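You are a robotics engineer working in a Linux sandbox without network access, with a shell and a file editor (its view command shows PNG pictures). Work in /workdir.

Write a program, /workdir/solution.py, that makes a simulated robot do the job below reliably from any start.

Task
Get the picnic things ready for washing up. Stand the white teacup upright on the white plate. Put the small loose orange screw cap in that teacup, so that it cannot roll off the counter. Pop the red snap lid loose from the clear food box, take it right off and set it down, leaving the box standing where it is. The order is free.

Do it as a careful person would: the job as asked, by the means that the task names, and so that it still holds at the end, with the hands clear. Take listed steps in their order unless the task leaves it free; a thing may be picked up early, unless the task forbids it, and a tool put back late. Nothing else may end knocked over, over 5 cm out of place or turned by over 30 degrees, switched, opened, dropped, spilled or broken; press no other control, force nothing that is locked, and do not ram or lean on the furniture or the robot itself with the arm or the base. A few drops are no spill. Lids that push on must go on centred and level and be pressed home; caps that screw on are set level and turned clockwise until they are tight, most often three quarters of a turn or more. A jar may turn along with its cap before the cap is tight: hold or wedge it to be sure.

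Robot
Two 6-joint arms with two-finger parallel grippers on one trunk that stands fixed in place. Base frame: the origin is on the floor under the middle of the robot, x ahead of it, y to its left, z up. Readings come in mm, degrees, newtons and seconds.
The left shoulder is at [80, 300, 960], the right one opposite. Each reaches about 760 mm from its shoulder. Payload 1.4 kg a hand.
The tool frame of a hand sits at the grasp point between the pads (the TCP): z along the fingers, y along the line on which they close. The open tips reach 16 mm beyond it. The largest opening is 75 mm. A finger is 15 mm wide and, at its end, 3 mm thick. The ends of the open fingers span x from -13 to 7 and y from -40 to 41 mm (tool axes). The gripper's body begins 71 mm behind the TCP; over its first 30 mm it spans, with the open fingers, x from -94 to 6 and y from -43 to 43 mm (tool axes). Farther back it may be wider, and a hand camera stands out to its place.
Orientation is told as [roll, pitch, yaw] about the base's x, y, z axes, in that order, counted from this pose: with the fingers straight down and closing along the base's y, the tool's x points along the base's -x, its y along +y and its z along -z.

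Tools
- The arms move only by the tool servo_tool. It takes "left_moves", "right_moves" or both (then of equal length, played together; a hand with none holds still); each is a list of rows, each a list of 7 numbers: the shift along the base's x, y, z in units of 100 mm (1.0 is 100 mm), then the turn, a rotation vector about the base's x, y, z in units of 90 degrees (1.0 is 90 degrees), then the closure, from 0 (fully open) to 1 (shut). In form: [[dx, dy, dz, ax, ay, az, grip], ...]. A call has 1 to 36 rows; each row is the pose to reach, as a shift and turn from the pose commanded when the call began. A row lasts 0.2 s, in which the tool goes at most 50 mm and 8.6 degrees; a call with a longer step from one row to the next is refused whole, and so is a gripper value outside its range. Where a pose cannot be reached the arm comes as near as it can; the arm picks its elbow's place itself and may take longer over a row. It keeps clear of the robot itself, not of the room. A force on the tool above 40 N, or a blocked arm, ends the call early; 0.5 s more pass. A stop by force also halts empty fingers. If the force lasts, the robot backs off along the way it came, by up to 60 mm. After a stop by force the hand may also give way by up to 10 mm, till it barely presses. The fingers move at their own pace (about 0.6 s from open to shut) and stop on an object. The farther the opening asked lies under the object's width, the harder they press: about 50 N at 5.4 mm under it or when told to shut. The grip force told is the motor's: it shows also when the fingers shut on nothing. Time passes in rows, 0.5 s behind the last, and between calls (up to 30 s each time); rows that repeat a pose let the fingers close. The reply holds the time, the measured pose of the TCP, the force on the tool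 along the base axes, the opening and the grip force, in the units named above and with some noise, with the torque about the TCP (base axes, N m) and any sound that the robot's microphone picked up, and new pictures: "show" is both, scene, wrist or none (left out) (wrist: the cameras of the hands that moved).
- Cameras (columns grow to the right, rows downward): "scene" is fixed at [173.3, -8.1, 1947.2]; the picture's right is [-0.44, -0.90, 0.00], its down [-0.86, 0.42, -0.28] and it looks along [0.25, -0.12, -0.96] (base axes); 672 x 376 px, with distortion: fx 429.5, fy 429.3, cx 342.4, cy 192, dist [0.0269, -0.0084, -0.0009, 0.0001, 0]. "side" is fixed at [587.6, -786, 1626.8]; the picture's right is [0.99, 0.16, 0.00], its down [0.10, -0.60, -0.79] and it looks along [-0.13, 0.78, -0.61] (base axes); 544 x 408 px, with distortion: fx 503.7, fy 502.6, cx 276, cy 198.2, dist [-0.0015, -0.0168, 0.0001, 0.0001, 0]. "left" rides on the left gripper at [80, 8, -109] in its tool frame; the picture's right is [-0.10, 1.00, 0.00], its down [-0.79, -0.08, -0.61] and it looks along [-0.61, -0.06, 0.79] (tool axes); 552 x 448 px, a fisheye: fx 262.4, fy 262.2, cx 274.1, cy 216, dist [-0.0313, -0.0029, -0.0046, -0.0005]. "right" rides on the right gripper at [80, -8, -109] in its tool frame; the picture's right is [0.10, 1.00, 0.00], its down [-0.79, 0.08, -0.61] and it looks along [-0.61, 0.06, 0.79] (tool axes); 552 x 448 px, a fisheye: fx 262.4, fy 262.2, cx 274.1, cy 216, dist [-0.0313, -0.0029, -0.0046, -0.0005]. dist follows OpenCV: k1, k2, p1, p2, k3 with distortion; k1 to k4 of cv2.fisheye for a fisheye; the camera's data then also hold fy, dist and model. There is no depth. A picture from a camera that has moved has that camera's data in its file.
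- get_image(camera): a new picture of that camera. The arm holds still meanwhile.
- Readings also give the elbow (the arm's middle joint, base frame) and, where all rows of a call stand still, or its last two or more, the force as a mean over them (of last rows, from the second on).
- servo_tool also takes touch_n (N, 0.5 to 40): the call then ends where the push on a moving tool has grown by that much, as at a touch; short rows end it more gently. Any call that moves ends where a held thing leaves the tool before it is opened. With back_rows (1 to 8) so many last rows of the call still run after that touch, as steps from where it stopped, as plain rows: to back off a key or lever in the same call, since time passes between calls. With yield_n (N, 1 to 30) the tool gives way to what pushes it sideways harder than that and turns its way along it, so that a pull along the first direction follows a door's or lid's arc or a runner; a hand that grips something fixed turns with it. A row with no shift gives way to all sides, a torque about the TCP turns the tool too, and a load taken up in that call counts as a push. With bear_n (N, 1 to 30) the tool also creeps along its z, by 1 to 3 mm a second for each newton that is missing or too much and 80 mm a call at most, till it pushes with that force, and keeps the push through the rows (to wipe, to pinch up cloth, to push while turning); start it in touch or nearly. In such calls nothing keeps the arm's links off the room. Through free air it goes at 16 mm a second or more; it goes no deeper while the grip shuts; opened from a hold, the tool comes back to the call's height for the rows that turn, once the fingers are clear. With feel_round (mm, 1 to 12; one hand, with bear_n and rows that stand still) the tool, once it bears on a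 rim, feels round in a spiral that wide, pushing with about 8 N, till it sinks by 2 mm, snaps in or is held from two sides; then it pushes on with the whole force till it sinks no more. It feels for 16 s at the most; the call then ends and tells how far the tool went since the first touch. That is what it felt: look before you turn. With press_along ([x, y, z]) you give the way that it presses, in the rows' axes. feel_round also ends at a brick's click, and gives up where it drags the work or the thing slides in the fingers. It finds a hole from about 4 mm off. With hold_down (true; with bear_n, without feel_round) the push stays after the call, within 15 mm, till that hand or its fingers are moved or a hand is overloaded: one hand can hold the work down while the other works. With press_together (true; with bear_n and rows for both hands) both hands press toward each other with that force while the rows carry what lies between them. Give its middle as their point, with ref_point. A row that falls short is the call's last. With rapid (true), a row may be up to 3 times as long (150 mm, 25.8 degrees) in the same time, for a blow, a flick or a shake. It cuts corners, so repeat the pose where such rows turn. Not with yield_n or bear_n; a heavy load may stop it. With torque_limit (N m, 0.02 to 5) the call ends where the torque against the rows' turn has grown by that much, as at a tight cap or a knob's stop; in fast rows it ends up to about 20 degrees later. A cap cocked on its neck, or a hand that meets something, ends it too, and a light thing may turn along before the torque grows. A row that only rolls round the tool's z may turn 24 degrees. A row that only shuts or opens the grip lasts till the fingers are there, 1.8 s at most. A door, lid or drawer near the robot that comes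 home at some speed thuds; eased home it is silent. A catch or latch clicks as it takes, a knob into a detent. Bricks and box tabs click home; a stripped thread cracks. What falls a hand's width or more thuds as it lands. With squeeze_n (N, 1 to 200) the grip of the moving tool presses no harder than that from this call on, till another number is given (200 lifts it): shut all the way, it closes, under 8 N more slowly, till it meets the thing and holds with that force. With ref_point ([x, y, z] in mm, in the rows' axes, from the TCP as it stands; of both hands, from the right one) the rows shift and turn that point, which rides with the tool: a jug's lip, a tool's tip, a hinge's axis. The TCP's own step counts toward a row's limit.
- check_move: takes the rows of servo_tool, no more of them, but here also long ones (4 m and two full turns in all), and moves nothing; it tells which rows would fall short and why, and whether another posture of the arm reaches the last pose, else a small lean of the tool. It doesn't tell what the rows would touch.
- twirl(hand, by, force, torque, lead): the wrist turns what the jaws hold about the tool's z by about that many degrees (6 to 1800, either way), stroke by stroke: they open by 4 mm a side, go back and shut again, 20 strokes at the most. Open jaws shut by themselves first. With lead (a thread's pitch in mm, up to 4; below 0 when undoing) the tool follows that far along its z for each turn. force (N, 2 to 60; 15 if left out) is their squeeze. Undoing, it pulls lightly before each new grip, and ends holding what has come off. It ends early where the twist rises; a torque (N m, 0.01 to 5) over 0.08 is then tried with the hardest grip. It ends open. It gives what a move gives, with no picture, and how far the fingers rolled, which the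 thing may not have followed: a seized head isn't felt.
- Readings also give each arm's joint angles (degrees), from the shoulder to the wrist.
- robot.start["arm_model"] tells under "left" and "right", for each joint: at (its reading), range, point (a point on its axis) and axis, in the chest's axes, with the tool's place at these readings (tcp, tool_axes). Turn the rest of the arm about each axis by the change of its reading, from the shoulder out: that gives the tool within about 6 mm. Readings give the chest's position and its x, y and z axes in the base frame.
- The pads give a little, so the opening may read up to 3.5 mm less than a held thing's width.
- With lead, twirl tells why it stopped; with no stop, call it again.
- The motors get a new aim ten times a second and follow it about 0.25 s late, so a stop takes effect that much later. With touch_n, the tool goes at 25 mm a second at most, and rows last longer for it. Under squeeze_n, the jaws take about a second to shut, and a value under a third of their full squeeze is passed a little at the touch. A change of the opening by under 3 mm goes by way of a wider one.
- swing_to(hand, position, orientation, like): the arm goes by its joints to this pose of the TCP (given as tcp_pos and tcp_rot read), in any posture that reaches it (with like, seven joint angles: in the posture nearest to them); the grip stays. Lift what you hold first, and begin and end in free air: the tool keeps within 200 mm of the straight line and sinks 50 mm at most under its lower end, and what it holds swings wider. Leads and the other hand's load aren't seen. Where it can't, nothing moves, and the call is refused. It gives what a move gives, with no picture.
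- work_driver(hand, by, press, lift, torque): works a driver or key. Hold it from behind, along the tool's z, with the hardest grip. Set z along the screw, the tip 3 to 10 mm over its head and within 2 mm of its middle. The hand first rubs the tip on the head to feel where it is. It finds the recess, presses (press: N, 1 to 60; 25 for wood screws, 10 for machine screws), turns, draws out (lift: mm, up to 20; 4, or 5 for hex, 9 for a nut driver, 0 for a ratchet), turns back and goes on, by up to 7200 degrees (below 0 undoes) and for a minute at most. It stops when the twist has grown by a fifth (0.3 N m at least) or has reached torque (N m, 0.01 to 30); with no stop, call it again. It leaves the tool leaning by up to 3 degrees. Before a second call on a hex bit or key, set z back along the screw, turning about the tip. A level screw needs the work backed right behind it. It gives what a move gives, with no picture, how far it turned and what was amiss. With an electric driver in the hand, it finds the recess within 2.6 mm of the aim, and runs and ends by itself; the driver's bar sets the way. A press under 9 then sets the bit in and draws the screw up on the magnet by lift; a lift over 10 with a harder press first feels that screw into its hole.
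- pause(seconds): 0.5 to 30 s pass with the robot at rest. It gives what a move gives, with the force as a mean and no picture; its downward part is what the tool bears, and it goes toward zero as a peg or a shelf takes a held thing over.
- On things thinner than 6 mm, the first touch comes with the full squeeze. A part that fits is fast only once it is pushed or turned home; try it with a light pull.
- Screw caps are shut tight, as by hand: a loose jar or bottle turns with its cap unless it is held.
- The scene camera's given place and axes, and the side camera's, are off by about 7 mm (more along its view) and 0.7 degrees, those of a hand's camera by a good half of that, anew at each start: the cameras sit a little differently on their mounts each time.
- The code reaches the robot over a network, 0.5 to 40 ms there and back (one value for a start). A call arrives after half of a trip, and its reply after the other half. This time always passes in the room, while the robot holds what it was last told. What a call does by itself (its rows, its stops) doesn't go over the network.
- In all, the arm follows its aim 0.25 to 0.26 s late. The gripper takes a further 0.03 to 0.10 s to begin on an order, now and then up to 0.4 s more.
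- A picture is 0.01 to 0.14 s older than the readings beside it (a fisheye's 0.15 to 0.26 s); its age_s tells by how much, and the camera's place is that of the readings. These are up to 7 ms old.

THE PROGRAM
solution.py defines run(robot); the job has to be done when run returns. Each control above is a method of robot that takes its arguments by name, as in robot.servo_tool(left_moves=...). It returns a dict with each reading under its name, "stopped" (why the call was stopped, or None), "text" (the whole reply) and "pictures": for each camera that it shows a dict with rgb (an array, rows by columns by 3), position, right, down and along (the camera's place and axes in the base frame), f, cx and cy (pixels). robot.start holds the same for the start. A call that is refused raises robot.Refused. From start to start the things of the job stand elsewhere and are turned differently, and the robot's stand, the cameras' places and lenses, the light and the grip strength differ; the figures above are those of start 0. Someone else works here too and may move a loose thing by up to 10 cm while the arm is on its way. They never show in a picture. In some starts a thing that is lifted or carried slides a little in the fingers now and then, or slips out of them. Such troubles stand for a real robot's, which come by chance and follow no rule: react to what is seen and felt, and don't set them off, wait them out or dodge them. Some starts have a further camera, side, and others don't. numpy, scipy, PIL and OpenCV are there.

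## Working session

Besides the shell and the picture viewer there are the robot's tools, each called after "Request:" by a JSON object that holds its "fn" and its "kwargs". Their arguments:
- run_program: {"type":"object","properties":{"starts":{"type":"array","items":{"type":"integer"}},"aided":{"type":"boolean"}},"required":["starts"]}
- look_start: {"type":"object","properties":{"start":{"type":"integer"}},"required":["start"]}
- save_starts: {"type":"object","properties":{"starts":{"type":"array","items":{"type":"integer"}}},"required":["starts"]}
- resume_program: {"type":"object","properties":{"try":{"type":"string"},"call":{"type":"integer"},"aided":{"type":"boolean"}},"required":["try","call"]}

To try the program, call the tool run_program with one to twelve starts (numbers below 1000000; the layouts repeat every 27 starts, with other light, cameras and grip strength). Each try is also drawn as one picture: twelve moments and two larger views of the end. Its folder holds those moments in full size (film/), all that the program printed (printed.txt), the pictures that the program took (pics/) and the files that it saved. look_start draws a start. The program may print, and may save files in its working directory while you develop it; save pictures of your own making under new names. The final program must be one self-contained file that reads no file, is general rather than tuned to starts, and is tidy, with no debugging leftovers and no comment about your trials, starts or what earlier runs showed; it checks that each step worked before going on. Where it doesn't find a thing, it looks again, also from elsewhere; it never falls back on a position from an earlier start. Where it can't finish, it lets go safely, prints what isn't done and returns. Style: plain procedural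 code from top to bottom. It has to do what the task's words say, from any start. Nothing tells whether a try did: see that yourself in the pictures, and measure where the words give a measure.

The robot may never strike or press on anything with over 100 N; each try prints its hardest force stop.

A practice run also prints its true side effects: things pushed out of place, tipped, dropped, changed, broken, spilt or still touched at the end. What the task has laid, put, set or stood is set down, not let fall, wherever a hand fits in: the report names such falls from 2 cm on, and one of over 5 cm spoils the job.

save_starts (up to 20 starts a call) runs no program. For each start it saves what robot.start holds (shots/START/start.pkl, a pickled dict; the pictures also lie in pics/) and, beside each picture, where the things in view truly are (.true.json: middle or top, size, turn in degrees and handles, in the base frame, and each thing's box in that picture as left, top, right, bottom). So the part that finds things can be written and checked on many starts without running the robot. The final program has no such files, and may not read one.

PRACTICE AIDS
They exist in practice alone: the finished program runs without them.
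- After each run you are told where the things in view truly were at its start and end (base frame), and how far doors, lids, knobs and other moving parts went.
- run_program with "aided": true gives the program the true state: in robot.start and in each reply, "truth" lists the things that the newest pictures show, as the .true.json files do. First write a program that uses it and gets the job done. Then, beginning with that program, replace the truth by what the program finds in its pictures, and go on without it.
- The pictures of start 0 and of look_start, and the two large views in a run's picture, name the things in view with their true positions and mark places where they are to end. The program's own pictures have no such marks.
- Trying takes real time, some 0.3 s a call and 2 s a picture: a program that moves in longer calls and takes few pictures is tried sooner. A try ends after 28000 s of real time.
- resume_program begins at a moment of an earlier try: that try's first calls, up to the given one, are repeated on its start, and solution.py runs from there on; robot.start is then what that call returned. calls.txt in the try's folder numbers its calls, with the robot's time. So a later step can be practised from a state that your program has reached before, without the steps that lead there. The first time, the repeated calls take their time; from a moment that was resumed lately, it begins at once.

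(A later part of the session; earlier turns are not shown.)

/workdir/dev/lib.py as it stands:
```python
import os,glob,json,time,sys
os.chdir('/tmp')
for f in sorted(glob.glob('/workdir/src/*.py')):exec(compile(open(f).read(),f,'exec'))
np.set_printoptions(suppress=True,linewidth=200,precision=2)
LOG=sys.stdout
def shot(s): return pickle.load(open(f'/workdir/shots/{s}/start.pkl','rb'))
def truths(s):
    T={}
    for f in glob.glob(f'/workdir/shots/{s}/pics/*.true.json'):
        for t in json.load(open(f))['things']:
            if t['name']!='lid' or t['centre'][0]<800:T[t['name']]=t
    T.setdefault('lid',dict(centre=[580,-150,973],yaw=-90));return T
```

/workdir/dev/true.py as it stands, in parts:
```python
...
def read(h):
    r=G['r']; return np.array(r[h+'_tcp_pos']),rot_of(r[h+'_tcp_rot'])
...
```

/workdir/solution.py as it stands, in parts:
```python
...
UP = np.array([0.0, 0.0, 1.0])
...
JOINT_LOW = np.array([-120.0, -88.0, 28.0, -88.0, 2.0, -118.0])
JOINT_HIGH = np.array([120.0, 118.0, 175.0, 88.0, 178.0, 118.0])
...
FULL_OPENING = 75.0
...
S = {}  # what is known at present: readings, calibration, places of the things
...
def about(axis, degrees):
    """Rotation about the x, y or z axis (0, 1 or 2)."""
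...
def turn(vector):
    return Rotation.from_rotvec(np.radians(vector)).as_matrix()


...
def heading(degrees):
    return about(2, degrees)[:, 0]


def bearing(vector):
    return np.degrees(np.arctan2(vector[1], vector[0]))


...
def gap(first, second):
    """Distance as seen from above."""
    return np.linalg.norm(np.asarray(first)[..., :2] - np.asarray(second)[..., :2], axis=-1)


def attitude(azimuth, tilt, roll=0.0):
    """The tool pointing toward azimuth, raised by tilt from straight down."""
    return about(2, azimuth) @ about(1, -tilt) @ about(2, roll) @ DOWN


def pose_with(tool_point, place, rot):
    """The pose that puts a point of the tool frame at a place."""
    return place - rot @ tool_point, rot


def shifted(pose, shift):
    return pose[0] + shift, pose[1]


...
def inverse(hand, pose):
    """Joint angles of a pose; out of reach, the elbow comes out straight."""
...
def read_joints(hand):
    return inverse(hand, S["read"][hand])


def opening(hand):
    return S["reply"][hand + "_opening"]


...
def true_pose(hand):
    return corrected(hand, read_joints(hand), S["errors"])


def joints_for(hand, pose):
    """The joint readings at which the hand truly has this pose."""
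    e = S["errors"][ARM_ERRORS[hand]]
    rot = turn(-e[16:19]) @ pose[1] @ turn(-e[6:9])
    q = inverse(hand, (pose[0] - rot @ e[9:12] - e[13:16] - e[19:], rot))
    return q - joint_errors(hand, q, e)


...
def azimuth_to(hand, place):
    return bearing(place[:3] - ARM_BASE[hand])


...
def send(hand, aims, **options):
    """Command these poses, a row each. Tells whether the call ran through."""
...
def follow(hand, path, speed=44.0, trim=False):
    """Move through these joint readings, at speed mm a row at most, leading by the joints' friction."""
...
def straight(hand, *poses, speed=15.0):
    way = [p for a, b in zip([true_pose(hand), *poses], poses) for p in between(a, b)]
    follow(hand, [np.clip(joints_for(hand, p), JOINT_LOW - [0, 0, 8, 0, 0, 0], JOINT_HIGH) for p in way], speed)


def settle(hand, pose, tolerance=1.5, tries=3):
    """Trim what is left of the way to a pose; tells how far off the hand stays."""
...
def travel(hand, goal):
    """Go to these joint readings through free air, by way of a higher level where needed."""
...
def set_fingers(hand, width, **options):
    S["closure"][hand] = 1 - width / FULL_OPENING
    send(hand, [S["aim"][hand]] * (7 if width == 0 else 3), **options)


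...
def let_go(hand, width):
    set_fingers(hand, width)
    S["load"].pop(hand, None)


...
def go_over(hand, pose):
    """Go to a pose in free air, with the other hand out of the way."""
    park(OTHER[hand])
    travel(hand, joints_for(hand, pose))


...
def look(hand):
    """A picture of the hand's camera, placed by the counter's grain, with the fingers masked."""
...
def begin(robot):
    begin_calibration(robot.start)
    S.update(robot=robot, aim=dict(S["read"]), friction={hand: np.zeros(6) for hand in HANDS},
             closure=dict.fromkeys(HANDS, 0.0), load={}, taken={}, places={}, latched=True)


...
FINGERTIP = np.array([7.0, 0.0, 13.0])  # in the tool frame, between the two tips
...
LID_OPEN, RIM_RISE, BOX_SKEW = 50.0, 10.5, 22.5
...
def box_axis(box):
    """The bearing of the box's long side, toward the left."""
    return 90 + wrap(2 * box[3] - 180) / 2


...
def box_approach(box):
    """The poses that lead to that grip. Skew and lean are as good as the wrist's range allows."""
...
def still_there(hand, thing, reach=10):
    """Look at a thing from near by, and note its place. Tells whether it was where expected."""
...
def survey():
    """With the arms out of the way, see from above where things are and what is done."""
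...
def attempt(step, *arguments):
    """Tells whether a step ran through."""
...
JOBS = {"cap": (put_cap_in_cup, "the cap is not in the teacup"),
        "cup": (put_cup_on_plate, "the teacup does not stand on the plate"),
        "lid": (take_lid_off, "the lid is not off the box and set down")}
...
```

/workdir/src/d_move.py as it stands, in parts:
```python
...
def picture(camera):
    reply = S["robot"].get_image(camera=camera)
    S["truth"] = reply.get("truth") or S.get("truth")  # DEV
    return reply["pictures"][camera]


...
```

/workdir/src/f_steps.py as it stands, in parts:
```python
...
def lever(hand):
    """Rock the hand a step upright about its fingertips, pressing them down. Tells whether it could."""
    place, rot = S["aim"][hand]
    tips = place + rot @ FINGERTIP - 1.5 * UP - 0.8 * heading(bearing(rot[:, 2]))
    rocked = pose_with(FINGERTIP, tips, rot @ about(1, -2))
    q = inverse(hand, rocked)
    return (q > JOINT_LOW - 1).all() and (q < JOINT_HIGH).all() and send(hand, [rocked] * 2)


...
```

Request:
{"fn": "run_program", "kwargs": {"starts": [2,5,6,16], "aided": true}}

```text
start 2: the program ran to its end; ended at 161 s after 100 calls; force stops 0; side effects: none; picture: runs/036_start2/film.png
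truly, at the start (base frame, mm): teacup middle [500.0, 328.0, 945.0], turned 72.0 degrees; side plate middle [620.0, 90.0, 924.0], turned -90.0 degrees; orange bottle cap middle [479.0, -137.0, 922.0], turned 24.0 degrees; food box middle [580.0, -150.0, 944.0], turned -90.0 degrees; blue snack bag middle [482.0, 706.0, 940.0], turned 166.0 degrees
truly, at the end (base frame, mm): teacup middle [630.0, 94.0, 951.0], turned 28.0 degrees; side plate middle [620.0, 90.0, 924.0], turned -90.0 degrees; orange bottle cap middle [627.0, 90.0, 935.0], turned -3.0 degrees; food box middle [578.0, -147.0, 944.0], turned -92.0 degrees; blue snack bag middle [482.0, 706.0, 940.0], turned 166.0 degrees; lid middle [461.0, -149.0, 927.0], turned -91.0 degrees
truly, parts that move: kettle switch turns from 0 (shut) to 14 (open) degrees: 0 at the start, 0 to 0 on the way, 0 at the end; kettle lid turns from 0 (shut) to 82 (open) degrees: -0 at the start, -0 to -0 on the way, -0 at the end; kitchen scale tare button slides from 0 (shut) to 2 (open) mm: -0 at the start, -0 to -0 on the way, -0 at the end; toaster cancel button slides from 0 (shut) to 2 (open) mm: -0 at the start, -0 to -0 on the way, -0 at the end; toaster browning dial turns from 0 (shut) to 250 (open) degrees: 100 at the start, 100 to 100 on the way, 100 at the end

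start 5: the program ran to its end; ended at 170 s after 98 calls; force stops 1, the hardest at 40 N; side effects: none; picture: runs/036_start5/film.png
truly, at the start (base frame, mm): teacup middle [578.0, 220.0, 945.0], turned -60.0 degrees; side plate middle [629.0, -100.0, 924.0], turned 94.0 degrees; orange bottle cap middle [499.0, -262.0, 922.0], turned 114.0 degrees; food box middle [580.0, -300.0, 944.0], turned -90.0 degrees; blue snack bag middle [482.0, 556.0, 940.0], turned 166.0 degrees; lid middle [580.0, -300.0, 973.0], turned -90.0 degrees; towel drawer middle [629.0, 349.0, 783.0], slid to -0.0 (shut 0.0, open 450.0)
truly, at the end (base frame, mm): teacup middle [643.0, -111.0, 951.0], turned -60.0 degrees; side plate middle [629.0, -100.0, 924.0], turned 94.0 degrees; orange bottle cap middle [638.0, -99.0, 935.0], turned 173.0 degrees; food box middle [579.0, -294.0, 944.0], turned -88.0 degrees; blue snack bag middle [482.0, 556.0, 940.0], turned 166.0 degrees; lid middle [461.0, -310.0, 927.0], turned -86.0 degrees
truly, parts that move: towel drawer slides from 0 (shut) to 450 (open) mm: -0 at the start, -0 to -0 on the way, -0 at the end; kitchen scale tare button slides from 0 (shut) to 2 (open) mm: -0 at the start, -0 to -0 on the way, -0 at the end; kettle switch turns from 0 (shut) to 14 (open) degrees: 0 at the start, 0 to 0 on the way, 0 at the end; kettle lid turns from 0 (shut) to 82 (open) degrees: -0 at the start, -0 to -0 on the way, -0 at the end; toaster browning dial turns from 0 (shut) to 250 (open) degrees: 100 at the start, 100 to 100 on the way, 100 at the end; toaster cancel button slides from 0 (shut) to 2 (open) mm: -0 at the start, -0 to -0 on the way, -0 at the end
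Trouble: the cup is no longer where it was.
Trouble: the left arm was stopped: stopped in row 3 (left hand): the force on the tool passed its limit at 40 N (the readings are from after the stop); the commanded pose is now the measured one.

start 6: the program ran to its end; ended at 337 s after 205 calls; force stops 0; side effects: none; picture: runs/036_start6/film.png
truly, at the start (base frame, mm): teacup middle [476.0, 152.0, 945.0], turned 160.0 degrees; side plate middle [639.0, -99.0, 924.0], turned 179.0 degrees; orange bottle cap middle [497.0, -252.0, 922.0], turned -13.0 degrees; food box middle [580.0, -300.0, 944.0], turned -90.0 degrees; blue snack bag middle [482.0, 556.0, 940.0], turned 166.0 degrees; lid middle [580.0, -300.0, 973.0], turned -90.0 degrees; towel drawer middle [629.0, 349.0, 783.0], slid to -0.0 (shut 0.0, open 450.0)
truly, at the end (base frame, mm): teacup middle [639.0, -94.0, 951.0], turned 125.0 degrees; side plate middle [639.0, -99.0, 924.0], turned 179.0 degrees; orange bottle cap middle [645.0, -105.0, 935.0], turned -3.0 degrees; food box middle [568.0, -276.0, 944.0], turned -82.0 degrees; blue snack bag middle [482.0, 556.0, 940.0], turned 166.0 degrees; lid middle [568.0, -276.0, 973.0], turned -82.0 degrees
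truly, parts that move: towel drawer slides from 0 (shut) to 450 (open) mm: -0 at the start, -0 to -0 on the way, -0 at the end; kitchen scale tare button slides from 0 (shut) to 2 (open) mm: -0 at the start, -0 to -0 on the way, -0 at the end; kettle switch turns from 0 (shut) to 14 (open) degrees: 0 at the start, 0 to 0 on the way, 0 at the end; kettle lid turns from 0 (shut) to 82 (open) degrees: -0 at the start, -0 to -0 on the way, -0 at the end; toaster browning dial turns from 0 (shut) to 250 (open) degrees: 100 at the start, 100 to 100 on the way, 100 at the end; toaster cancel button slides from 0 (shut) to 2 (open) mm: -0 at the start, -0 to -0 on the way, -0 at the end
Trouble: the lid is still on fast.
Trouble: the lid is still on fast.
Trouble: the lid is still on fast.
Trouble: the lid is still on fast.
Trouble: the lid is still on fast.
Not done: the lid is not off the box and set down.

start 16: the program ran to its end; ended at 309 s after 197 calls; force stops 0; side effects: none; picture: runs/036_start16/film.png
truly, at the start (base frame, mm): teacup middle [464.0, 68.0, 945.0], turned -178.0 degrees; side plate middle [620.0, -110.0, 924.0], turned -90.0 degrees; orange bottle cap middle [467.0, -342.0, 922.0], turned 17.0 degrees; food box middle [580.0, -350.0, 944.0], turned -90.0 degrees; blue snack bag middle [482.0, 506.0, 940.0], turned 166.0 degrees; lid middle [580.0, -350.0, 973.0], turned -90.0 degrees; towel drawer middle [629.0, 299.0, 783.0], slid to -0.0 (shut 0.0, open 450.0)
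truly, at the end (base frame, mm): teacup middle [611.0, -102.0, 951.0], turned 146.0 degrees; side plate middle [620.0, -110.0, 924.0], turned -90.0 degrees; orange bottle cap middle [627.0, -106.0, 935.0], turned 6.0 degrees; food box middle [574.0, -315.0, 944.0], turned -82.0 degrees; blue snack bag middle [482.0, 506.0, 940.0], turned 166.0 degrees; lid middle [574.0, -314.0, 973.0], turned -82.0 degrees
truly, parts that move: towel drawer slides from 0 (shut) to 450 (open) mm: -0 at the start, -0 to -0 on the way, -0 at the end; kitchen scale tare button slides from 0 (shut) to 2 (open) mm: -0 at the start, -0 to -0 on the way, -0 at the end; kettle switch turns from 0 (shut) to 14 (open) degrees: 0 at the start, 0 to 0 on the way, 0 at the end; kettle lid turns from 0 (shut) to 82 (open) degrees: -0 at the start, -0 to -0 on the way, -0 at the end; toaster cancel button slides from 0 (shut) to 2 (open) mm: -0 at the start, -0 to -0 on the way, -0 at the end
Trouble: the lid is still on fast.
Trouble: the lid is still on fast.
Trouble: the lid is still on fast.
Trouble: the lid is still on fast.
Trouble: the lid is still on fast.
Not done: the lid is not off the box and set down.
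```

```bash
cd /workdir; for s in 6 16; do echo == $s; grep -A2000 "^POP" runs/036_start$s/log.txt | grep "TIPS\|POP\|TRUE popped\|heard\|way\|stopped" | uniq | cut -c1-150; done; grep -A45 "^POP" runs/036_start6/log.txt | grep -v "look\|picture\|settled" | head -36 | cut -c1-150
```

```text
== 6
POP
  TIPS [-6.0, -47.2, 12.7] open 75.0 box [580.0, -299.0, 944.0] -90.0 0
      r t 134.1 [575.2, -359.6, 935.1] open 65.6 F [2.3, -1.6, 1.4]  heard: pop
  POPPED 6 False 63.4
  TRUE popped box [579.0, -298.0, 945.0] -89.0 1 lid [578.0, -298.0, 974.0] -89.0 2
      r t 138.8 [574.1, -362.6, 932.9] open 74.8 F [-2.8, 0.2, 0.4]  heard: snap
  way 22.5 4 3.2
POP
  TIPS [-3.7, -47.3, 13.7] open 74.8 box [580.0, -295.0, 944.0] -87.0 0
  POPPED 7 True 61.0
  TRUE popped box [578.0, -294.0, 946.0] -88.0 2 lid [576.0, -294.0, 974.0] -88.0 2
  way 22.5 4 3.2
POP
  TIPS [-3.0, -46.2, 14.2] open 75.0 box [577.0, -292.0, 944.0] -87.0 0
  POPPED 6 True 61.9
  TRUE popped box [575.0, -288.0, 946.0] -86.0 3 lid [573.0, -288.0, 974.0] -86.0 3
  way 22.5 4 3.2
  way 22.5 4 3.7
POP
  TIPS [-1.6, -42.7, 13.2] open 75.1 box [574.0, -283.0, 944.0] -84.0 0
  POPPED 6 True 62.3
  TRUE popped box [571.0, -282.0, 946.0] -84.0 3 lid [569.0, -282.0, 974.0] -84.0 3
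  way 22.5 4 3.7
  way 22.5 5 4.0
POP
  TIPS [-0.5, -45.0, 14.0] open 75.2 box [570.0, -276.0, 944.0] -82.0 0
  POPPED 6 True 61.8
  TRUE popped box [568.0, -276.0, 946.0] -82.0 2 lid [566.0, -276.0, 974.0] -82.0 2
== 16
POP
  TIPS [-4.5, -43.1, 12.7] open 75.1 box [580.0, -347.0, 944.0] -89.0 0
      r t 104.6 [559.9, -411.6, 934.1] open 69.2 F [-5.3, 2.7, 0.1]  heard: pop
  POPPED 4 False 67.9
  TRUE popped box [579.0, -347.0, 945.0] -89.0 1 lid [578.0, -347.0, 974.0] -89.0 1
      r t 108.7 [559.1, -413.5, 933.1] open 75.0 F [-0.3, -0.8, 2.8]  heard: snap
  way 22.5 3 2.4
  way 22.5 4 3.2
POP
  TIPS [-4.9, -44.8, 13.2] open 75.0 box [579.0, -346.0, 944.0] -89.0 0
  POPPED 6 True 63.7
  TRUE popped box [577.0, -342.0, 946.0] -87.0 3 lid [576.0, -342.0, 975.0] -87.0 3
  way 22.5 3 2.9
  way 22.5 5 4.0
POP
  TIPS [-4.1, -47.0, 14.2] open 75.0 box [578.0, -341.0, 944.0] -87.0 0
  POPPED 5 True 63.5
  TRUE popped box [577.0, -337.0, 947.0] -85.0 4 lid [575.0, -336.0, 975.0] -85.0 4
  way 22.5 5 4.0
  way 23.5 6 5.8
POP
  TIPS [-1.3, -47.8, 14.8] open 75.2 box [577.0, -336.0, 944.0] -84.0 0
  POPPED 6 True 62.7
  TRUE popped box [574.0, -330.0, 947.0] -82.0 4 lid [572.0, -330.0, 975.0] -82.0 4
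  way 24.5 4 5.6
  way 24.5 6 6.8
POP
  TIPS [1.4, -40.7, 16.4] open 75.1 box [576.0, -319.0, 944.0] -78.0 0
  POPPED 7 True 60.7
  TRUE popped box [574.0, -315.0, 946.0] -82.0 2 lid [573.0, -315.0, 974.0] -82.0 2
POP
      r t 115.4 [559.8, -398.6, 949.1] open 75.1 F [-5.7, 3.5, -0.8]  
      r t 117.6 [567.9, -382.3, 935.6] open 75.1 F [-0.3, -0.2, 1.1]  
      r t 119.8 [571.8, -370.3, 933.0] open 75.1 F [5.0, -4.8, 1.6]  
      r t 120.7 [574.3, -359.0, 933.9] open 75.1 F [-1.0, -0.3, 0.5]  
      r t 121.7 [574.9, -361.2, 932.8] open 75.1 F [-1.2, 0.8, 0.0]  
      r t 123.6 [575.6, -358.6, 933.0] open 75.1 F [2.4, -1.6, 1.5]  
      r t 124.6 [575.6, -358.8, 933.1] open 75.0 F [6.4, -3.3, 1.9]  
  TIPS [-6.0, -47.2, 12.7] open 75.0 box [580.0, -299.0, 944.0] -90.0 0
      r t 126.9 [575.5, -358.8, 934.9] open 67.7 F [-1.7, 0.1, -0.2]  
      r t 128.8 [575.4, -358.9, 934.8] open 67.5 F [3.8, -3.1, 2.4]  
      r t 129.8 [575.7, -358.8, 934.9] open 67.1 F [-2.1, 0.6, -0.6]  
      r t 131.2 [575.4, -359.3, 935.1] open 66.9 F [4.0, -2.8, 2.2]  
      r t 132.7 [575.5, -359.2, 935.0] open 66.3 F [-1.3, -1.2, -0.2]  
      r t 134.1 [575.2, -359.6, 935.1] open 65.6 F [2.3, -1.6, 1.4]  heard: pop
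      r t 135.6 [575.1, -360.0, 934.9] open 64.8 F [0.2, -0.6, 0.9]  
      r t 137.0 [575.0, -361.1, 934.8] open 63.4 F [-1.9, -0.2, 0.7]  
  POPPED 6 False 63.4
  TRUE popped box [579.0, -298.0, 945.0] -89.0 1 lid [578.0, -298.0, 974.0] -89.0 2
      r t 138.8 [574.1, -362.6, 932.9] open 74.8 F [-2.8, 0.2, 0.4]  heard: snap
      r t 143.2 [550.5, -411.2, 1002.3] open 74.8 F [2.7, -1.8, -0.1]  
  check box [585.9, -297.4, 965.0, 92.2] off [-0.9, 2.0, 0.0, 1.4] share 95
  TRUE check box [580.0, -298.0, 944.0] -88.0 0 lid [579.0, -298.0, 973.0] -88.0 0
TROUBLE the lid is still on fast
      r t 146.6 [582.8, -429.9, 1056.3] open 74.8 F [0.1, 0.8, 1.5]  
   travel right lift 0 spare 25.5 to [-42.0, 2.0, 91.0, 82.0, 90.0, 0.0]
      r t 151.2 [254.7, -472.4, 1027.0] open 74.8 F [2.6, -2.4, 2.3]  
      r t 151.9 [254.6, -472.6, 1027.0] open 74.8 F [1.4, -1.6, 1.9]  
    guess plate 645.0 -97.5 125
    try plate [645.9, -98.1, 914.0, 0.0] 100 True
  survey plate [645.9, -98.1, 914.0, 0.0]
  cup on plate 14.636609 [4.0, -4.0, 9.0]
  survey cup [649.9, -102.1, 923.0, 0.0]
--
POP
      r t 161.2 [561.7, -398.7, 950.9] open 74.8 F [-0.8, -0.8, 1.4]  
```

```bash
cd /workdir; cat > dev/x2.py <<'E'
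P0=dict(h=9.,d=46.5,side=6.,tilt=36.,sq=25,sink=1.5,back=0.,deg=2.,skew=22.5,extra=4,lean=None,clear=0)
P=dict(P0)
def box_grip(box, skew, lean, tilt=None):
    axis = box_axis(box); tilt=tilt or P['tilt']
    spot = box[:3] - P['d'] * heading(axis) - P['side'] * heading(axis - 90) + (P['h'] + 0.4 * lean) * UP
    return pose_with(FINGERTIP, spot, turn(-lean * heading(axis - skew)) @ attitude(axis - skew, tilt, 180))
def tr():
    T={t["name"]:t for t in S["truth"] if t["centre"][0]<800}
    return T.get("food box"),T.get("lid")
def lever(hand):
    place, rot = S["aim"][hand]
    tips = place + rot @ FINGERTIP - P['sink'] * UP - P['back'] * heading(bearing(rot[:, 2]))
    rocked = pose_with(FINGERTIP, tips, rot @ about(1, -P['deg']))
    q = inverse(hand, rocked)
    return (q > JOINT_LOW - 1).all() and (q < JOINT_HIGH).all() and send(hand, [rocked] * 2, show="wrist")
def grab(hand):
    S["closure"][hand] = 0
    for _ in range(3):
        go_over(hand, box_approach(S["places"]["box"])[0])
        if still_there(hand, "box", 15): break
    way = box_approach(S["places"]["box"])
    for stage, speed in enumerate((15, 12, 8, 4), 1):
        straight(hand, way[stage], speed=speed)
        if stage > 2: settle(hand, way[stage], 1.5, tries=2)
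        if stage in(2,3): look(hand)
    if P['clear']: follow(hand, [read_joints(hand)])
    return way
def leave(hand,way):
    let_go(hand, FULL_OPENING)
    straight(hand, shifted(true_pose(hand), way[2][0] - way[4][0] + 2 * UP), way[1], way[0], speed=12)
    for _ in range(2):
        if still_there(hand, "box", 15):break
def restore(hand,home):
    box=S["places"]["box"]
    if gap(box,home)>10 or abs(box_axis(box)-box_axis(home))>3:
        P.update(P0); way=grab(hand); set_fingers(hand,0,squeeze_n=12)
        box=S["places"]["box"];R=about(2,box_axis(home)-box_axis(box)); p,r=true_pose(hand)
        goal=(home[:3]+R@(p-box[:3]),R@r); straight(hand,goal,speed=6); settle(hand,goal,2,2)
        S["places"]["box"]=home.copy(); leave(hand,box_approach(home))
def relatch(hand):
    box=S["places"]["box"]
    for dy in (0,-35,35):
        if S["latched"]:return
        S["closure"][hand]=.9
        at=lambda z:pose_with(FINGERTIP,box[:3]+[0,dy,68+z],attitude(azimuth_to(hand,box),35))
        travel(hand,joints_for(hand,at(25)))
        try: straight(hand,at(-22),speed=8)
        except RuntimeError: pass
        straight(hand,at(35))
def trial(hand,**kw):
    global BOX_SKEW
    P.update(P0);P.update(kw);BOX_SKEW=P['skew']
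    way=grab(hand); b0=tr()[0]
    tips=lambda:(true_pose(hand)[0]+true_pose(hand)[1]@FINGERTIP-S["places"]["box"][:3])@about(2,box_axis(S["places"]["box"]))
    t0=tips()
    for squeeze in (6,P['sq']):
        if opening(hand) > 61: set_fingers(hand, 0, squeeze_n=squeeze)
    seq=[f"{opening(hand):.1f}"+"P"*(not S["latched"])];left=P['extra']
    for _ in range(14):
        left-=not S["latched"]
        if left<0 or opening(hand)<61: break
        was=S["latched"]; ok=lever(hand); b,l=tr()
        seq.append(f"{opening(hand):.1f}"[1:]+"P"*(was and not S["latched"])+("^" if b and l and l["centre"][2]-b["centre"][2]>30.5 else "")+"!"*(not ok))
        if not ok or (b and l and l["centre"][2]-b["centre"][2]>33):break
    leave(hand,way); b=tr()[0]
    print(kw,"tips",t0.round().astype(int).tolist()," ".join(seq),"LATCHED" if S["latched"] else "ok",(np.array(b["centre"])-b0["centre"])[:2].astype(int).tolist(),int(b["yaw"]-b0["yaw"]),file=open("res.txt","a"))
def keep(cam,name):return cam
def run(robot):
    begin(robot)
    S.update(done=dict.fromkeys(JOBS, False), lid_lifted=False, cup_passed=False)
    survey(); hand="right"; S["focus"]="box lid"
    go_over(hand, box_approach(S["places"]["box"])[0]); still_there(hand, "box", 15); home=S["places"]["box"].copy()
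    for kw in TRIALS:
        try:
            trial(hand,**kw); relatch(hand)
            if not S["latched"]: print("no relatch");break
            restore(hand,home)
        except RuntimeError as e:
            print(kw,"ERR",str(e)[:80],file=open("res.txt","a")); attempt(let_go_safely,hand); survey()
E
cat > dev/xt.sh <<'E'
cd /workdir; cat src/*.py dev/$1.py > solution.py; echo "TRIALS=$2" >> solution.py; python3 -m py_compile solution.py; rm -rf __pycache__
E
cat > dev/res.sh <<'E'
cd /workdir; N=$(ls runs|tail -1|cut -c1-3); for r in runs/${N}_*; do echo $r; tr -d "'" < $r/res.txt | sed 's/: /=/g; s/, /,/g'; done
E
sh dev/xt.sh x2 "[{},dict(sq=45),dict(back=.8),dict(h=11),dict(back=-1),dict(tilt=40,d=43),dict(sink=.5),dict(sink=3),dict(d=42),dict(h=7),dict(side=3),dict(side=9)]"
```

```text
(no output)
```

Request:
{"fn": "run_program", "kwargs": {"starts": [6,16], "aided": true}}

```text
start 6: the program ran to its end; ended at 885 s after 560 calls; force stops 1, the hardest at 40 N; side effects: none; picture: runs/037_start6/film.png
truly, at the start (base frame, mm): teacup middle [476.0, 152.0, 945.0], turned 160.0 degrees; side plate middle [639.0, -99.0, 924.0], turned 179.0 degrees; orange bottle cap middle [497.0, -252.0, 922.0], turned -13.0 degrees; food box middle [580.0, -300.0, 944.0], turned -90.0 degrees; blue snack bag middle [482.0, 556.0, 940.0], turned 166.0 degrees; lid middle [580.0, -300.0, 973.0], turned -90.0 degrees; towel drawer middle [629.0, 349.0, 783.0], slid to -0.0 (shut 0.0, open 450.0)
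truly, at the end (base frame, mm): teacup middle [476.0, 152.0, 945.0], turned 160.0 degrees; side plate middle [640.0, -94.0, 924.0], turned 177.0 degrees; orange bottle cap middle [497.0, -252.0, 922.0], turned -13.0 degrees; food box middle [583.0, -291.0, 944.0], turned -90.0 degrees; lid middle [583.0, -291.0, 975.0], turned -90.0 degrees; kitchen scale tare button middle [694.0, -425.0, 933.0], slid to -0.0 (shut 0.0, open 2.0); slice of bread middle [719.0, -570.0, 933.0]; bread board middle [720.0, -570.0, 920.0], turned -90.0 degrees; kitchen scale middle [780.0, -370.0, 923.0], turned -90.0 degrees; blue snack bag middle [482.0, 556.0, 940.0], turned 166.0 degrees; kettle switch middle [783.0, -138.0, 952.0], turned to 0.0 degrees (shut 0.0, open 14.0); toaster cancel button middle [735.0, -750.0, 952.0], slid to -0.0 (shut 0.0, open 2.0); egg middle [920.0, -550.0, 943.0], turned -90.0 degrees; cereal bowl middle [920.0, -550.0, 948.0], turned -90.0 degrees; oil bottle middle [975.0, -410.0, 1023.0], turned -90.0 degrees; jar of rice middle [965.0, -300.0, 993.0], turned -90.0 degrees
truly, parts that move: towel drawer slides from 0 (shut) to 450 (open) mm: -0 at the start, -0 to -0 on the way, -0 at the end; kitchen scale tare button slides from 0 (shut) to 2 (open) mm: -0 at the start, -0 to -0 on the way, -0 at the end; kettle switch turns from 0 (shut) to 14 (open) degrees: 0 at the start, 0 to 0 on the way, 0 at the end; toaster cancel button slides from 0 (shut) to 2 (open) mm: -0 at the start, -0 to -0 on the way, -0 at the end; toaster browning dial turns from 0 (shut) to 250 (open) degrees: 100 at the start, 100 to 100 on the way, 100 at the end; kettle lid turns from 0 (shut) to 82 (open) degrees: -0 at the start, -0 to -0 on the way, -0 at the end

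start 16: the program ran to its end; ended at 792 s after 497 calls; force stops 2, the hardest at 40 N; side effects: none; picture: runs/037_start16/film.png
truly, at the start (base frame, mm): teacup middle [464.0, 68.0, 945.0], turned -178.0 degrees; side plate middle [620.0, -110.0, 924.0], turned -90.0 degrees; orange bottle cap middle [467.0, -342.0, 922.0], turned 17.0 degrees; food box middle [580.0, -350.0, 944.0], turned -90.0 degrees; blue snack bag middle [482.0, 506.0, 940.0], turned 166.0 degrees; lid middle [580.0, -350.0, 973.0], turned -90.0 degrees; towel drawer middle [629.0, 299.0, 783.0], slid to -0.0 (shut 0.0, open 450.0)
truly, at the end (base frame, mm): teacup middle [464.0, 68.0, 945.0], turned -178.0 degrees; side plate middle [620.0, -110.0, 924.0], turned -90.0 degrees; orange bottle cap middle [467.0, -342.0, 922.0], turned 17.0 degrees; food box middle [581.0, -346.0, 944.0], turned -89.0 degrees; lid middle [581.0, -346.0, 975.0], turned -89.0 degrees; kitchen scale tare button middle [694.0, -475.0, 933.0], slid to -0.0 (shut 0.0, open 2.0); blue snack bag middle [482.0, 506.0, 940.0], turned 166.0 degrees; slice of bread middle [719.0, -620.0, 933.0]; bread board middle [720.0, -620.0, 920.0], turned -90.0 degrees; kitchen scale middle [780.0, -420.0, 923.0], turned -90.0 degrees; kettle switch middle [783.0, -188.0, 952.0], turned to 0.0 degrees (shut 0.0, open 14.0); toaster cancel button middle [735.0, -800.0, 952.0], slid to -0.0 (shut 0.0, open 2.0); egg middle [920.0, -600.0, 943.0], turned -90.0 degrees; cereal bowl middle [920.0, -600.0, 948.0], turned -90.0 degrees; oil bottle middle [975.0, -460.0, 1023.0], turned -90.0 degrees; jar of rice middle [965.0, -350.0, 993.0], turned -90.0 degrees
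truly, parts that move: towel drawer slides from 0 (shut) to 450 (open) mm: -0 at the start, -0 to -0 on the way, -0 at the end; kitchen scale tare button slides from 0 (shut) to 2 (open) mm: -0 at the start, -0 to -0 on the way, -0 at the end; kettle switch turns from 0 (shut) to 14 (open) degrees: 0 at the start, 0 to 0 on the way, 0 at the end; toaster cancel button slides from 0 (shut) to 2 (open) mm: -0 at the start, -0 to -0 on the way, -0 at the end; toaster browning dial turns from 0 (shut) to 250 (open) degrees: 100 at the start, 100 to 100 on the way, 100 at the end; plate drawer slides from 0 (shut) to 450 (open) mm: 0 at the start, 0 to 0 on the way, 0 at the end; kettle lid turns from 0 (shut) to 82 (open) degrees: -0 at the start, -0 to -0 on the way, -0 at the end
```

```bash
cd /workdir; sh dev/res.sh
```

```text
runs/037_start16
{} tips [-46,7,12] 67.5 7.5 7.4 6.8 6.2P 5.4 4.4 2.6 1.4 LATCHED [-1,7] 2
{sq=45} tips [-46,6,13] 68.0 8.1 7.7 7.4P 6.0 4.5 3.8 3.3 LATCHED [-1,8] 2
{back=0.8} tips [-43,5,14] 67.3 7.3 6.8 5.9 5.0 3.8 1.2 1.0 7.8 LATCHED [0,10] 3
{h=11} tips [-46,5,15] 66.9 6.9 6.8 6.3 5.3 4.0 2.9 0.3 LATCHED [-2,4] 3
{h=11} ERR the right arm was stopped=stopped in row 5 (right hand)=the force on the tool 
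{back=-1} tips [-44,5,15] 65.7 5.4 5.5 4.4 4.0 2.9 1.8 8.1 LATCHED [7,25] 1
{tilt=40,d=43} tips [-51,8,15] 64.7 4.7 5.0 4.9 4.9 4.9 4.6 4.5 4.3 3.8 3.7 2.6 1.9 1.3 9.6 LATCHED [8,44] 3
{sink=0.5} ERR the right arm was stopped=stopped in row 3 (right hand)=the force on the tool 
{sink=3} tips [-44,5,13] 71.5 1.4 0.7P 0.0^ 9.2^ ok [1,2] 0
{d=42} tips [-32,3,14] 69.4 9.4 9.0 8.3 7.6P^ 6.3 4.2^ 3.5 1.0^ ok [3,14] 4
{h=7} tips [-46,7,11] 66.9 6.9^ 6.8^ 6.7^ 5.8 5.6P^ 3.3 3.0 0.5 ok [3,9] 3
{side=3} tips [-46,2,15] 67.4 7.3^ 6.5 5.5^ 5.2 2.8 0.0^ LATCHED [9,14] 3
{side=9} tips [-47,8,14] 69.6 8.8 8.7 8.0 7.5P 5.8^ 4.9 3.0^ 1.9^ ok [-2,18] 5
runs/037_start6
{} tips [-46,5,12] 70.5 0.5 9.6 9.3 8.2P 7.2 5.2 3.6 1.6 LATCHED [1,19] 3
{sq=45} tips [-47,5,14] 68.1 8.0 7.7 5.4 5.0 4.2 2.6P 2.2 0.7^ ok [6,19] 3
{back=0.8} tips [-46,6,13] 68.3 8.2^ 8.4^ 7.8 6.0^ 4.8 4.0 1.9 0.0^ LATCHED [3,5] 3
{h=11} tips [-47,6,14] 68.8 8.8^ 8.7^ 7.7 7.0P 5.9 4.0^ 2.6 0.8^ ok [2,10] 4
{back=-1} tips [-49,5,14] 67.5 7.3^ 7.2^ 7.1^ 5.9 5.0 3.1 2.0^ 0.0 LATCHED [5,23] 5
{tilt=40,d=43} tips [-43,5,18] 69.3 9.3^ 9.3^ 9.0^ 8.9^ 8.5^ 8.1^ 6.6^ 4.9^ 3.9^ 2.6^ 1.6 9.2 LATCHED [8,17] 1
{tilt=40,d=43} ERR the right arm was stopped=stopped in row 7 (right hand)=the force on the tool 
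{sink=0.5} tips [-46,7,13] 68.0 8.0^ 7.7^ 6.3^ 6.3 4.5 2.5 1.0 8.4 LATCHED [2,8] 6
{sink=3} tips [-48,3,12] 67.9 7.9^ 7.9 7.9^ 7.3 6.1P^ 4.9 3.8 2.9 0.3^ ok [5,15] 4
{d=42} tips [-41,6,13] 70.9 0.8^ 9.9^ 9.1P 7.5^ 5.8^ 4.6^ 2.9^ ok [1,7] 2
{h=7} tips [-49,6,12] 69.6 9.3^ 9.3^ 8.9^ 7.4 6.8 4.6 3.4^ 1.6 0.0 LATCHED [2,32] 6
{side=3} tips [-47,4,14] 68.3 8.3^ 7.2 6.5^ 6.2 4.4^ 3.6 0.4 LATCHED [8,17] 4
{side=9} tips [-47,8,12] 68.6 8.5^ 8.3^ 7.2 7.0 6.1P 4.2^ 2.5^ 0.1^ ok [0,18] 3
```

```bash
cd /workdir; cat > dev/t28.py <<'E'
exec(open('/workdir/dev/lib.py').read())
for y in (-150,-250,-300,-350):
    for skew in (8,15,22.5):
        print(y,skew,*[inverse('right',box_grip(np.array([580,y,914,90.]),skew,lean,t))[[2,3,5]].round().astype(int) for lean in (0,4,8) for t in (40,28)])
for t in truths(1).values():
    if t['name'] in('food box','lid'):print(t)
E
python3 dev/t28.py; python3 dev/view.py "036*_start16:18,19+036*_start2:17,18" 4 0.9 nomarks; grep "picture\|POP" runs/036_start16/log.txt | sed -n 14,22p | tr '\n' ';'
```

```text
-150 8 [ 48  74 -93] [ 39  81 -96] [ 56  66 -93] [ 50  72 -96] [ 62  59 -93] [ 59  64 -96]
-150 15 [  64   61 -102] [  54   70 -104] [  69   54 -102] [  62   63 -104] [  75   48 -102] [  69   56 -104]
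-150 22.5 [  76   49 -112] [  66   61 -113] [  81   43 -112] [  72   55 -113] [  85   37 -112] [  77   49 -113]
-250 8 [ 14  99 -78] [ 14  99 -83] [ 27  89 -78] [ 29  88 -83] [ 41  79 -78] [ 44  77 -83]
-250 15 [ 43  80 -87] [ 37  84 -91] [ 52  72 -87] [ 49  75 -91] [ 59  64 -87] [ 58  67 -91]
-250 22.5 [ 62  65 -97] [  54   72 -100] [ 68  58 -97] [  62   65 -100] [ 73  52 -97] [  69   58 -100]
-300 8 [ 14 103 -72] [ 14 101 -77] [ 14 100 -71] [ 14  98 -77] [ 14  97 -71] [ 17  93 -77]
-300 15 [ 14  98 -80] [ 14  98 -85] [ 32  86 -80] [ 32  85 -85] [ 44  76 -80] [ 46  75 -85]
-300 22.5 [ 48  76 -90] [ 41  81 -93] [ 56  68 -90] [ 51  72 -93] [ 62  61 -90] [ 60  65 -93]
-350 8 [ 14 106 -66] [ 14 103 -72] [ 14 103 -65] [ 14 100 -71] [ 14 100 -65] [ 14  96 -71]
-350 15 [ 14 102 -74] [ 14 100 -79] [ 14  98 -74] [ 14  97 -79] [ 14  95 -73] [ 14  93 -79]
-350 22.5 [ 14  97 -83] [ 14  97 -87] [ 34  83 -83] [ 31  84 -87] [ 45  74 -83] [ 45  74 -87]
{'name': 'food box', 'centre': [580.0, -250.0, 944.0], 'size': [162.0, 90.0, 61.0], 'yaw': -90.0, 'tilt': 0, 'foot_top_z': [914.0, 975.0], 'box': [25, 274, 78, 315]}
{'name': 'lid', 'centre': [580.0, -250.0, 973.0], 'size': [170.0, 98.0, 17.0], 'yaw': -90.0, 'tilt': 0, 'foot_top_z': [965.0, 982.0], 'box': [20, 286, 77, 332]}
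    picture 14 scene;    picture 15 right;POP;    picture 16 right;    picture 17 right;    picture 18 right;    picture 19 right;  POPPED 4 False 67.9;    picture 20 right;
```

View /workdir/dev/a.png

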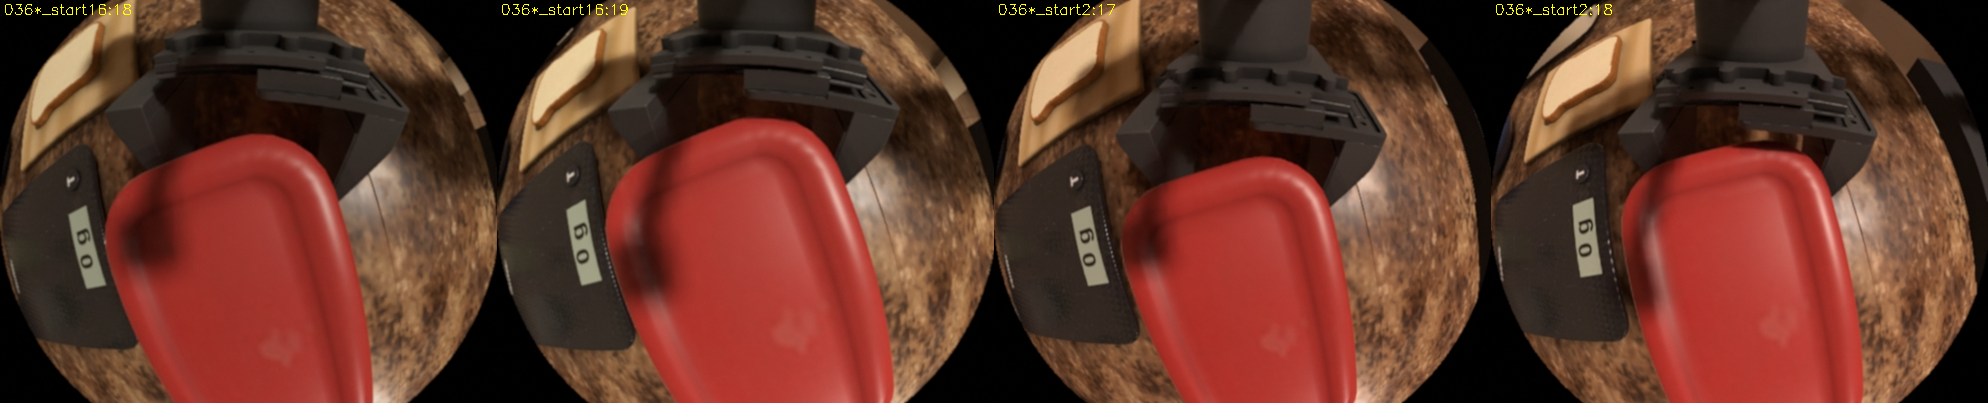

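```bash
cd /workdir; python3 - <<'E'
s=open('dev/x2.py').read()
s=s.replace("P0=dict(h=9.,d=46.5,side=6.,tilt=36.,sq=25,sink=1.5,back=0.,deg=2.,skew=22.5,extra=4,lean=None,clear=0)","P0=dict(h=12.,d=41,side=9.,tilt=36.,sq=30,sink=3,back=0.,deg=2.,skew=22.5,extra=5,clear=0,ax=0,dl=0)")
s=s.replace("    axis = box_axis(box); tilt=tilt or P['tilt']","    axis = box_axis(box); tilt=tilt or P['tilt']; lean+=P['dl']")
s=s.replace("rocked = pose_with(FINGERTIP, tips, rot @ about(1, -P['deg']))","rocked = pose_with(FINGERTIP, tips, turn(-P['deg']*heading(bearing(rot[:,2])-90+P['ax']))@rot if P['ax'] else rot @ about(1, -P['deg']))")
s=s.replace('send(hand, [rocked] * 2, show="wrist")','send(hand, [rocked] * 2)')
s=s.replace('''ok=lever(hand); b,l=tr()''','''ok=lever(hand); b=l=None
        if not S["latched"]: picture(hand); b,l=tr()''')
s=s.replace('''("^" if b and l and l["centre"][2]-b["centre"][2]>30.5 else "")''','''("^%d"%(l["centre"][2]-b["centre"][2]-29) if b and l else "")''')
s=s.replace("at(-22)","at(-13)")
s=s.replace("        if stage in(2,3): look(hand)","        if stage==2: look(hand)")
open('dev/x2.py','w').write(s)
E
sh dev/xt.sh x2 "[{},dict(sq=50),dict(d=37),dict(tilt=40,h=16),dict(ax=22),dict(h=16),dict(sink=5),dict(dl=4),dict(side=12),dict(skew=28),dict(deg=4,sink=5),dict(sq=15)]"
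```

```text
(no output)
```

Request:
{"fn": "run_program", "kwargs": {"starts": [6,16], "aided": true}}

```text
start 6: the program ran to its end; ended at 730 s after 505 calls; force stops 0; side effects: none; picture: runs/038_start6/film.png
truly, at the start (base frame, mm): teacup middle [476.0, 152.0, 945.0], turned 160.0 degrees; side plate middle [639.0, -99.0, 924.0], turned 179.0 degrees; orange bottle cap middle [497.0, -252.0, 922.0], turned -13.0 degrees; food box middle [580.0, -300.0, 944.0], turned -90.0 degrees; blue snack bag middle [482.0, 556.0, 940.0], turned 166.0 degrees; lid middle [580.0, -300.0, 973.0], turned -90.0 degrees; towel drawer middle [629.0, 349.0, 783.0], slid to -0.0 (shut 0.0, open 450.0)
truly, at the end (base frame, mm): teacup middle [476.0, 152.0, 945.0], turned 160.0 degrees; side plate middle [639.0, -99.0, 924.0], turned 179.0 degrees; orange bottle cap middle [497.0, -252.0, 922.0], turned -13.0 degrees; food box middle [582.0, -294.0, 944.0], turned -90.0 degrees; lid middle [582.0, -294.0, 975.0], turned -89.0 degrees; kitchen scale tare button middle [694.0, -425.0, 933.0], slid to -0.0 (shut 0.0, open 2.0); slice of bread middle [719.0, -570.0, 933.0]; bread board middle [720.0, -570.0, 920.0], turned -90.0 degrees; kitchen scale middle [780.0, -370.0, 923.0], turned -90.0 degrees; blue snack bag middle [482.0, 556.0, 940.0], turned 166.0 degrees; kettle switch middle [783.0, -138.0, 952.0], turned to 0.0 degrees (shut 0.0, open 14.0); toaster cancel button middle [735.0, -750.0, 952.0], slid to -0.0 (shut 0.0, open 2.0); egg middle [920.0, -550.0, 943.0], turned -90.0 degrees; cereal bowl middle [920.0, -550.0, 948.0], turned -90.0 degrees; oil bottle middle [975.0, -410.0, 1023.0], turned -90.0 degrees; jar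 of rice middle [965.0, -300.0, 993.0], turned -90.0 degrees
truly, parts that move: towel drawer slides from 0 (shut) to 450 (open) mm: -0 at the start, -0 to -0 on the way, -0 at the end; kitchen scale tare button slides from 0 (shut) to 2 (open) mm: -0 at the start, -0 to -0 on the way, -0 at the end; kettle switch turns from 0 (shut) to 14 (open) degrees: 0 at the start, 0 to 0 on the way, 0 at the end; toaster cancel button slides from 0 (shut) to 2 (open) mm: -0 at the start, -0 to -0 on the way, -0 at the end; kettle lid turns from 0 (shut) to 82 (open) degrees: -0 at the start, -0 to -0 on the way, -0 at the end

start 16: the program ran to its end; ended at 437 s after 263 calls; force stops 2, the hardest at 40 N; side effects: food box was pushed out of place; picture: runs/038_start16/film.png
truly, at the start (base frame, mm): teacup middle [464.0, 68.0, 945.0], turned -178.0 degrees; side plate middle [620.0, -110.0, 924.0], turned -90.0 degrees; orange bottle cap middle [467.0, -342.0, 922.0], turned 17.0 degrees; food box middle [580.0, -350.0, 944.0], turned -90.0 degrees; blue snack bag middle [482.0, 506.0, 940.0], turned 166.0 degrees; lid middle [580.0, -350.0, 973.0], turned -90.0 degrees; towel drawer middle [629.0, 299.0, 783.0], slid to -0.0 (shut 0.0, open 450.0)
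truly, at the end (base frame, mm): teacup middle [464.0, 68.0, 945.0], turned -178.0 degrees; side plate middle [620.0, -105.0, 924.0], turned -92.0 degrees; orange bottle cap middle [460.0, -338.0, 922.0], turned 21.0 degrees; food box middle [543.0, -225.0, 944.0], turned -49.0 degrees; blue snack bag middle [482.0, 506.0, 940.0], turned 166.0 degrees; lid middle [542.0, -224.0, 975.0], turned -49.0 degrees
truly, parts that move: towel drawer slides from 0 (shut) to 450 (open) mm: -0 at the start, -0 to -0 on the way, -0 at the end; kitchen scale tare button slides from 0 (shut) to 2 (open) mm: -0 at the start, -0 to -0 on the way, -0 at the end; kettle switch turns from 0 (shut) to 14 (open) degrees: 0 at the start, 0 to 0 on the way, 0 at the end; toaster cancel button slides from 0 (shut) to 2 (open) mm: -0 at the start, -0 to -0 on the way, -0 at the end; kettle lid turns from 0 (shut) to 82 (open) degrees: -0 at the start, -0 to -0 on the way, -0 at the end
Trouble: the right arm was stopped: stopped in row 10 (right hand): the force on the tool passed its limit at 40 N (the readings are from after the stop); the commanded pose is now the measured one.
Trouble: the right arm was stopped: out of reach.
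```

```bash
cd /workdir; sh dev/res.sh
```

```text
runs/038_start16
{} tips [-33,6,14] 68.2 8.3 8.2 7.7P^0 7.0^-1 6.1^0 5.3^0 3.3^0 1.4^0 LATCHED [1,9] 0
{sq=50} tips [-41,8,12] 69.5 9.5 9.4 8.8 8.5P^3 8.5^5 ok [-1,7] -1
{sq=50} ERR the right arm was stopped=out of reach
{d=37} tips [-34,10,11] 0.4 LATCHED [1,13] 0
{tilt=40,h=16} tips [-38,10,15] 0.2 LATCHED [0,18] -1
{ax=22} tips [-37,15,11] 0.2 LATCHED [-2,17] -3
{h=16} tips [-39,12,15] 0.7 LATCHED [2,11] 14
{h=16} ERR the right arm was stopped=stopped in row 8 (right hand)=the force on the tool 
{sink=5} ERR the right arm was stopped=out of reach
{dl=4} ERR the right arm was stopped=out of reach
{side=12} ERR the right arm was stopped=out of reach
{skew=28} ERR the right arm was stopped=out of reach
{deg=4,sink=5} ERR the right arm was stopped=out of reach
{sq=15} ERR the right arm was stopped=out of reach
runs/038_start6
{} tips [-36,8,12] 69.5 9.5 9.5 8.7P^0 8.8^0 6.3^0 4.9^0 2.9^0 2.1^0 LATCHED [1,5] 1
{sq=50} tips [-38,9,13] 68.9 9.0 8.9 8.6 7.8P^0 6.7^-1 5.2^-1 4.2^0 2.0^0 0.0^1 LATCHED [3,16] 1
{d=37} tips [-36,10,12] 67.7 7.7 8.0 7.2 6.6 6.3P^0 4.8^0 3.4^0 0.8^0 LATCHED [1,12] 1
{tilt=40,h=16} tips [-41,9,16] 69.3 9.2 9.1 8.3 7.7 6.6 6.1P^-1 5.4^-1 4.1^-1 2.7^-1 1.5^0 9.2^-1 LATCHED [5,18] 2
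{ax=22} tips [-40,9,12] 66.8 6.7 6.6 6.6 6.2 5.3P^0 1.3 0.6 LATCHED [3,10] 1
{h=16} tips [-41,9,18] 66.7 6.5 6.1P^-1 5.2^-1 4.3^0 3.0^0 2.0^0 0.4^0 LATCHED [1,9] 2
{sink=5} tips [-41,9,13] 68.3 8.1 8.0 7.2 6.9 4.3 4.3 2.9 1.4 0.1 LATCHED [3,18] 2
{dl=4} tips [-40,9,14] 68.1 7.9 7.2 6.2 5.6 4.6 3.3 1.3 0.2 LATCHED [-2,9] 2
{side=12} tips [-40,11,12] 65.2 5.2 5.1 5.0 5.0 4.6 3.5 1.8 0.4 LATCHED [0,9] 0
{skew=28} tips [-41,8,11] 68.8 8.7 8.7 8.3 8.2 7.2 5.8P^0 5.0^5 ok [3,10] -2
{deg=4,sink=5} tips [-42,10,12] 69.8 9.3 7.6P^1 6.2^1 2.7^2 8.8^2 ok [2,23] 2
{sq=15} tips [-41,9,12] 69.9 9.9 9.4 9.0 7.3 5.7 5.2 3.1 1.5 9.8 LATCHED [-2,17] 2
```

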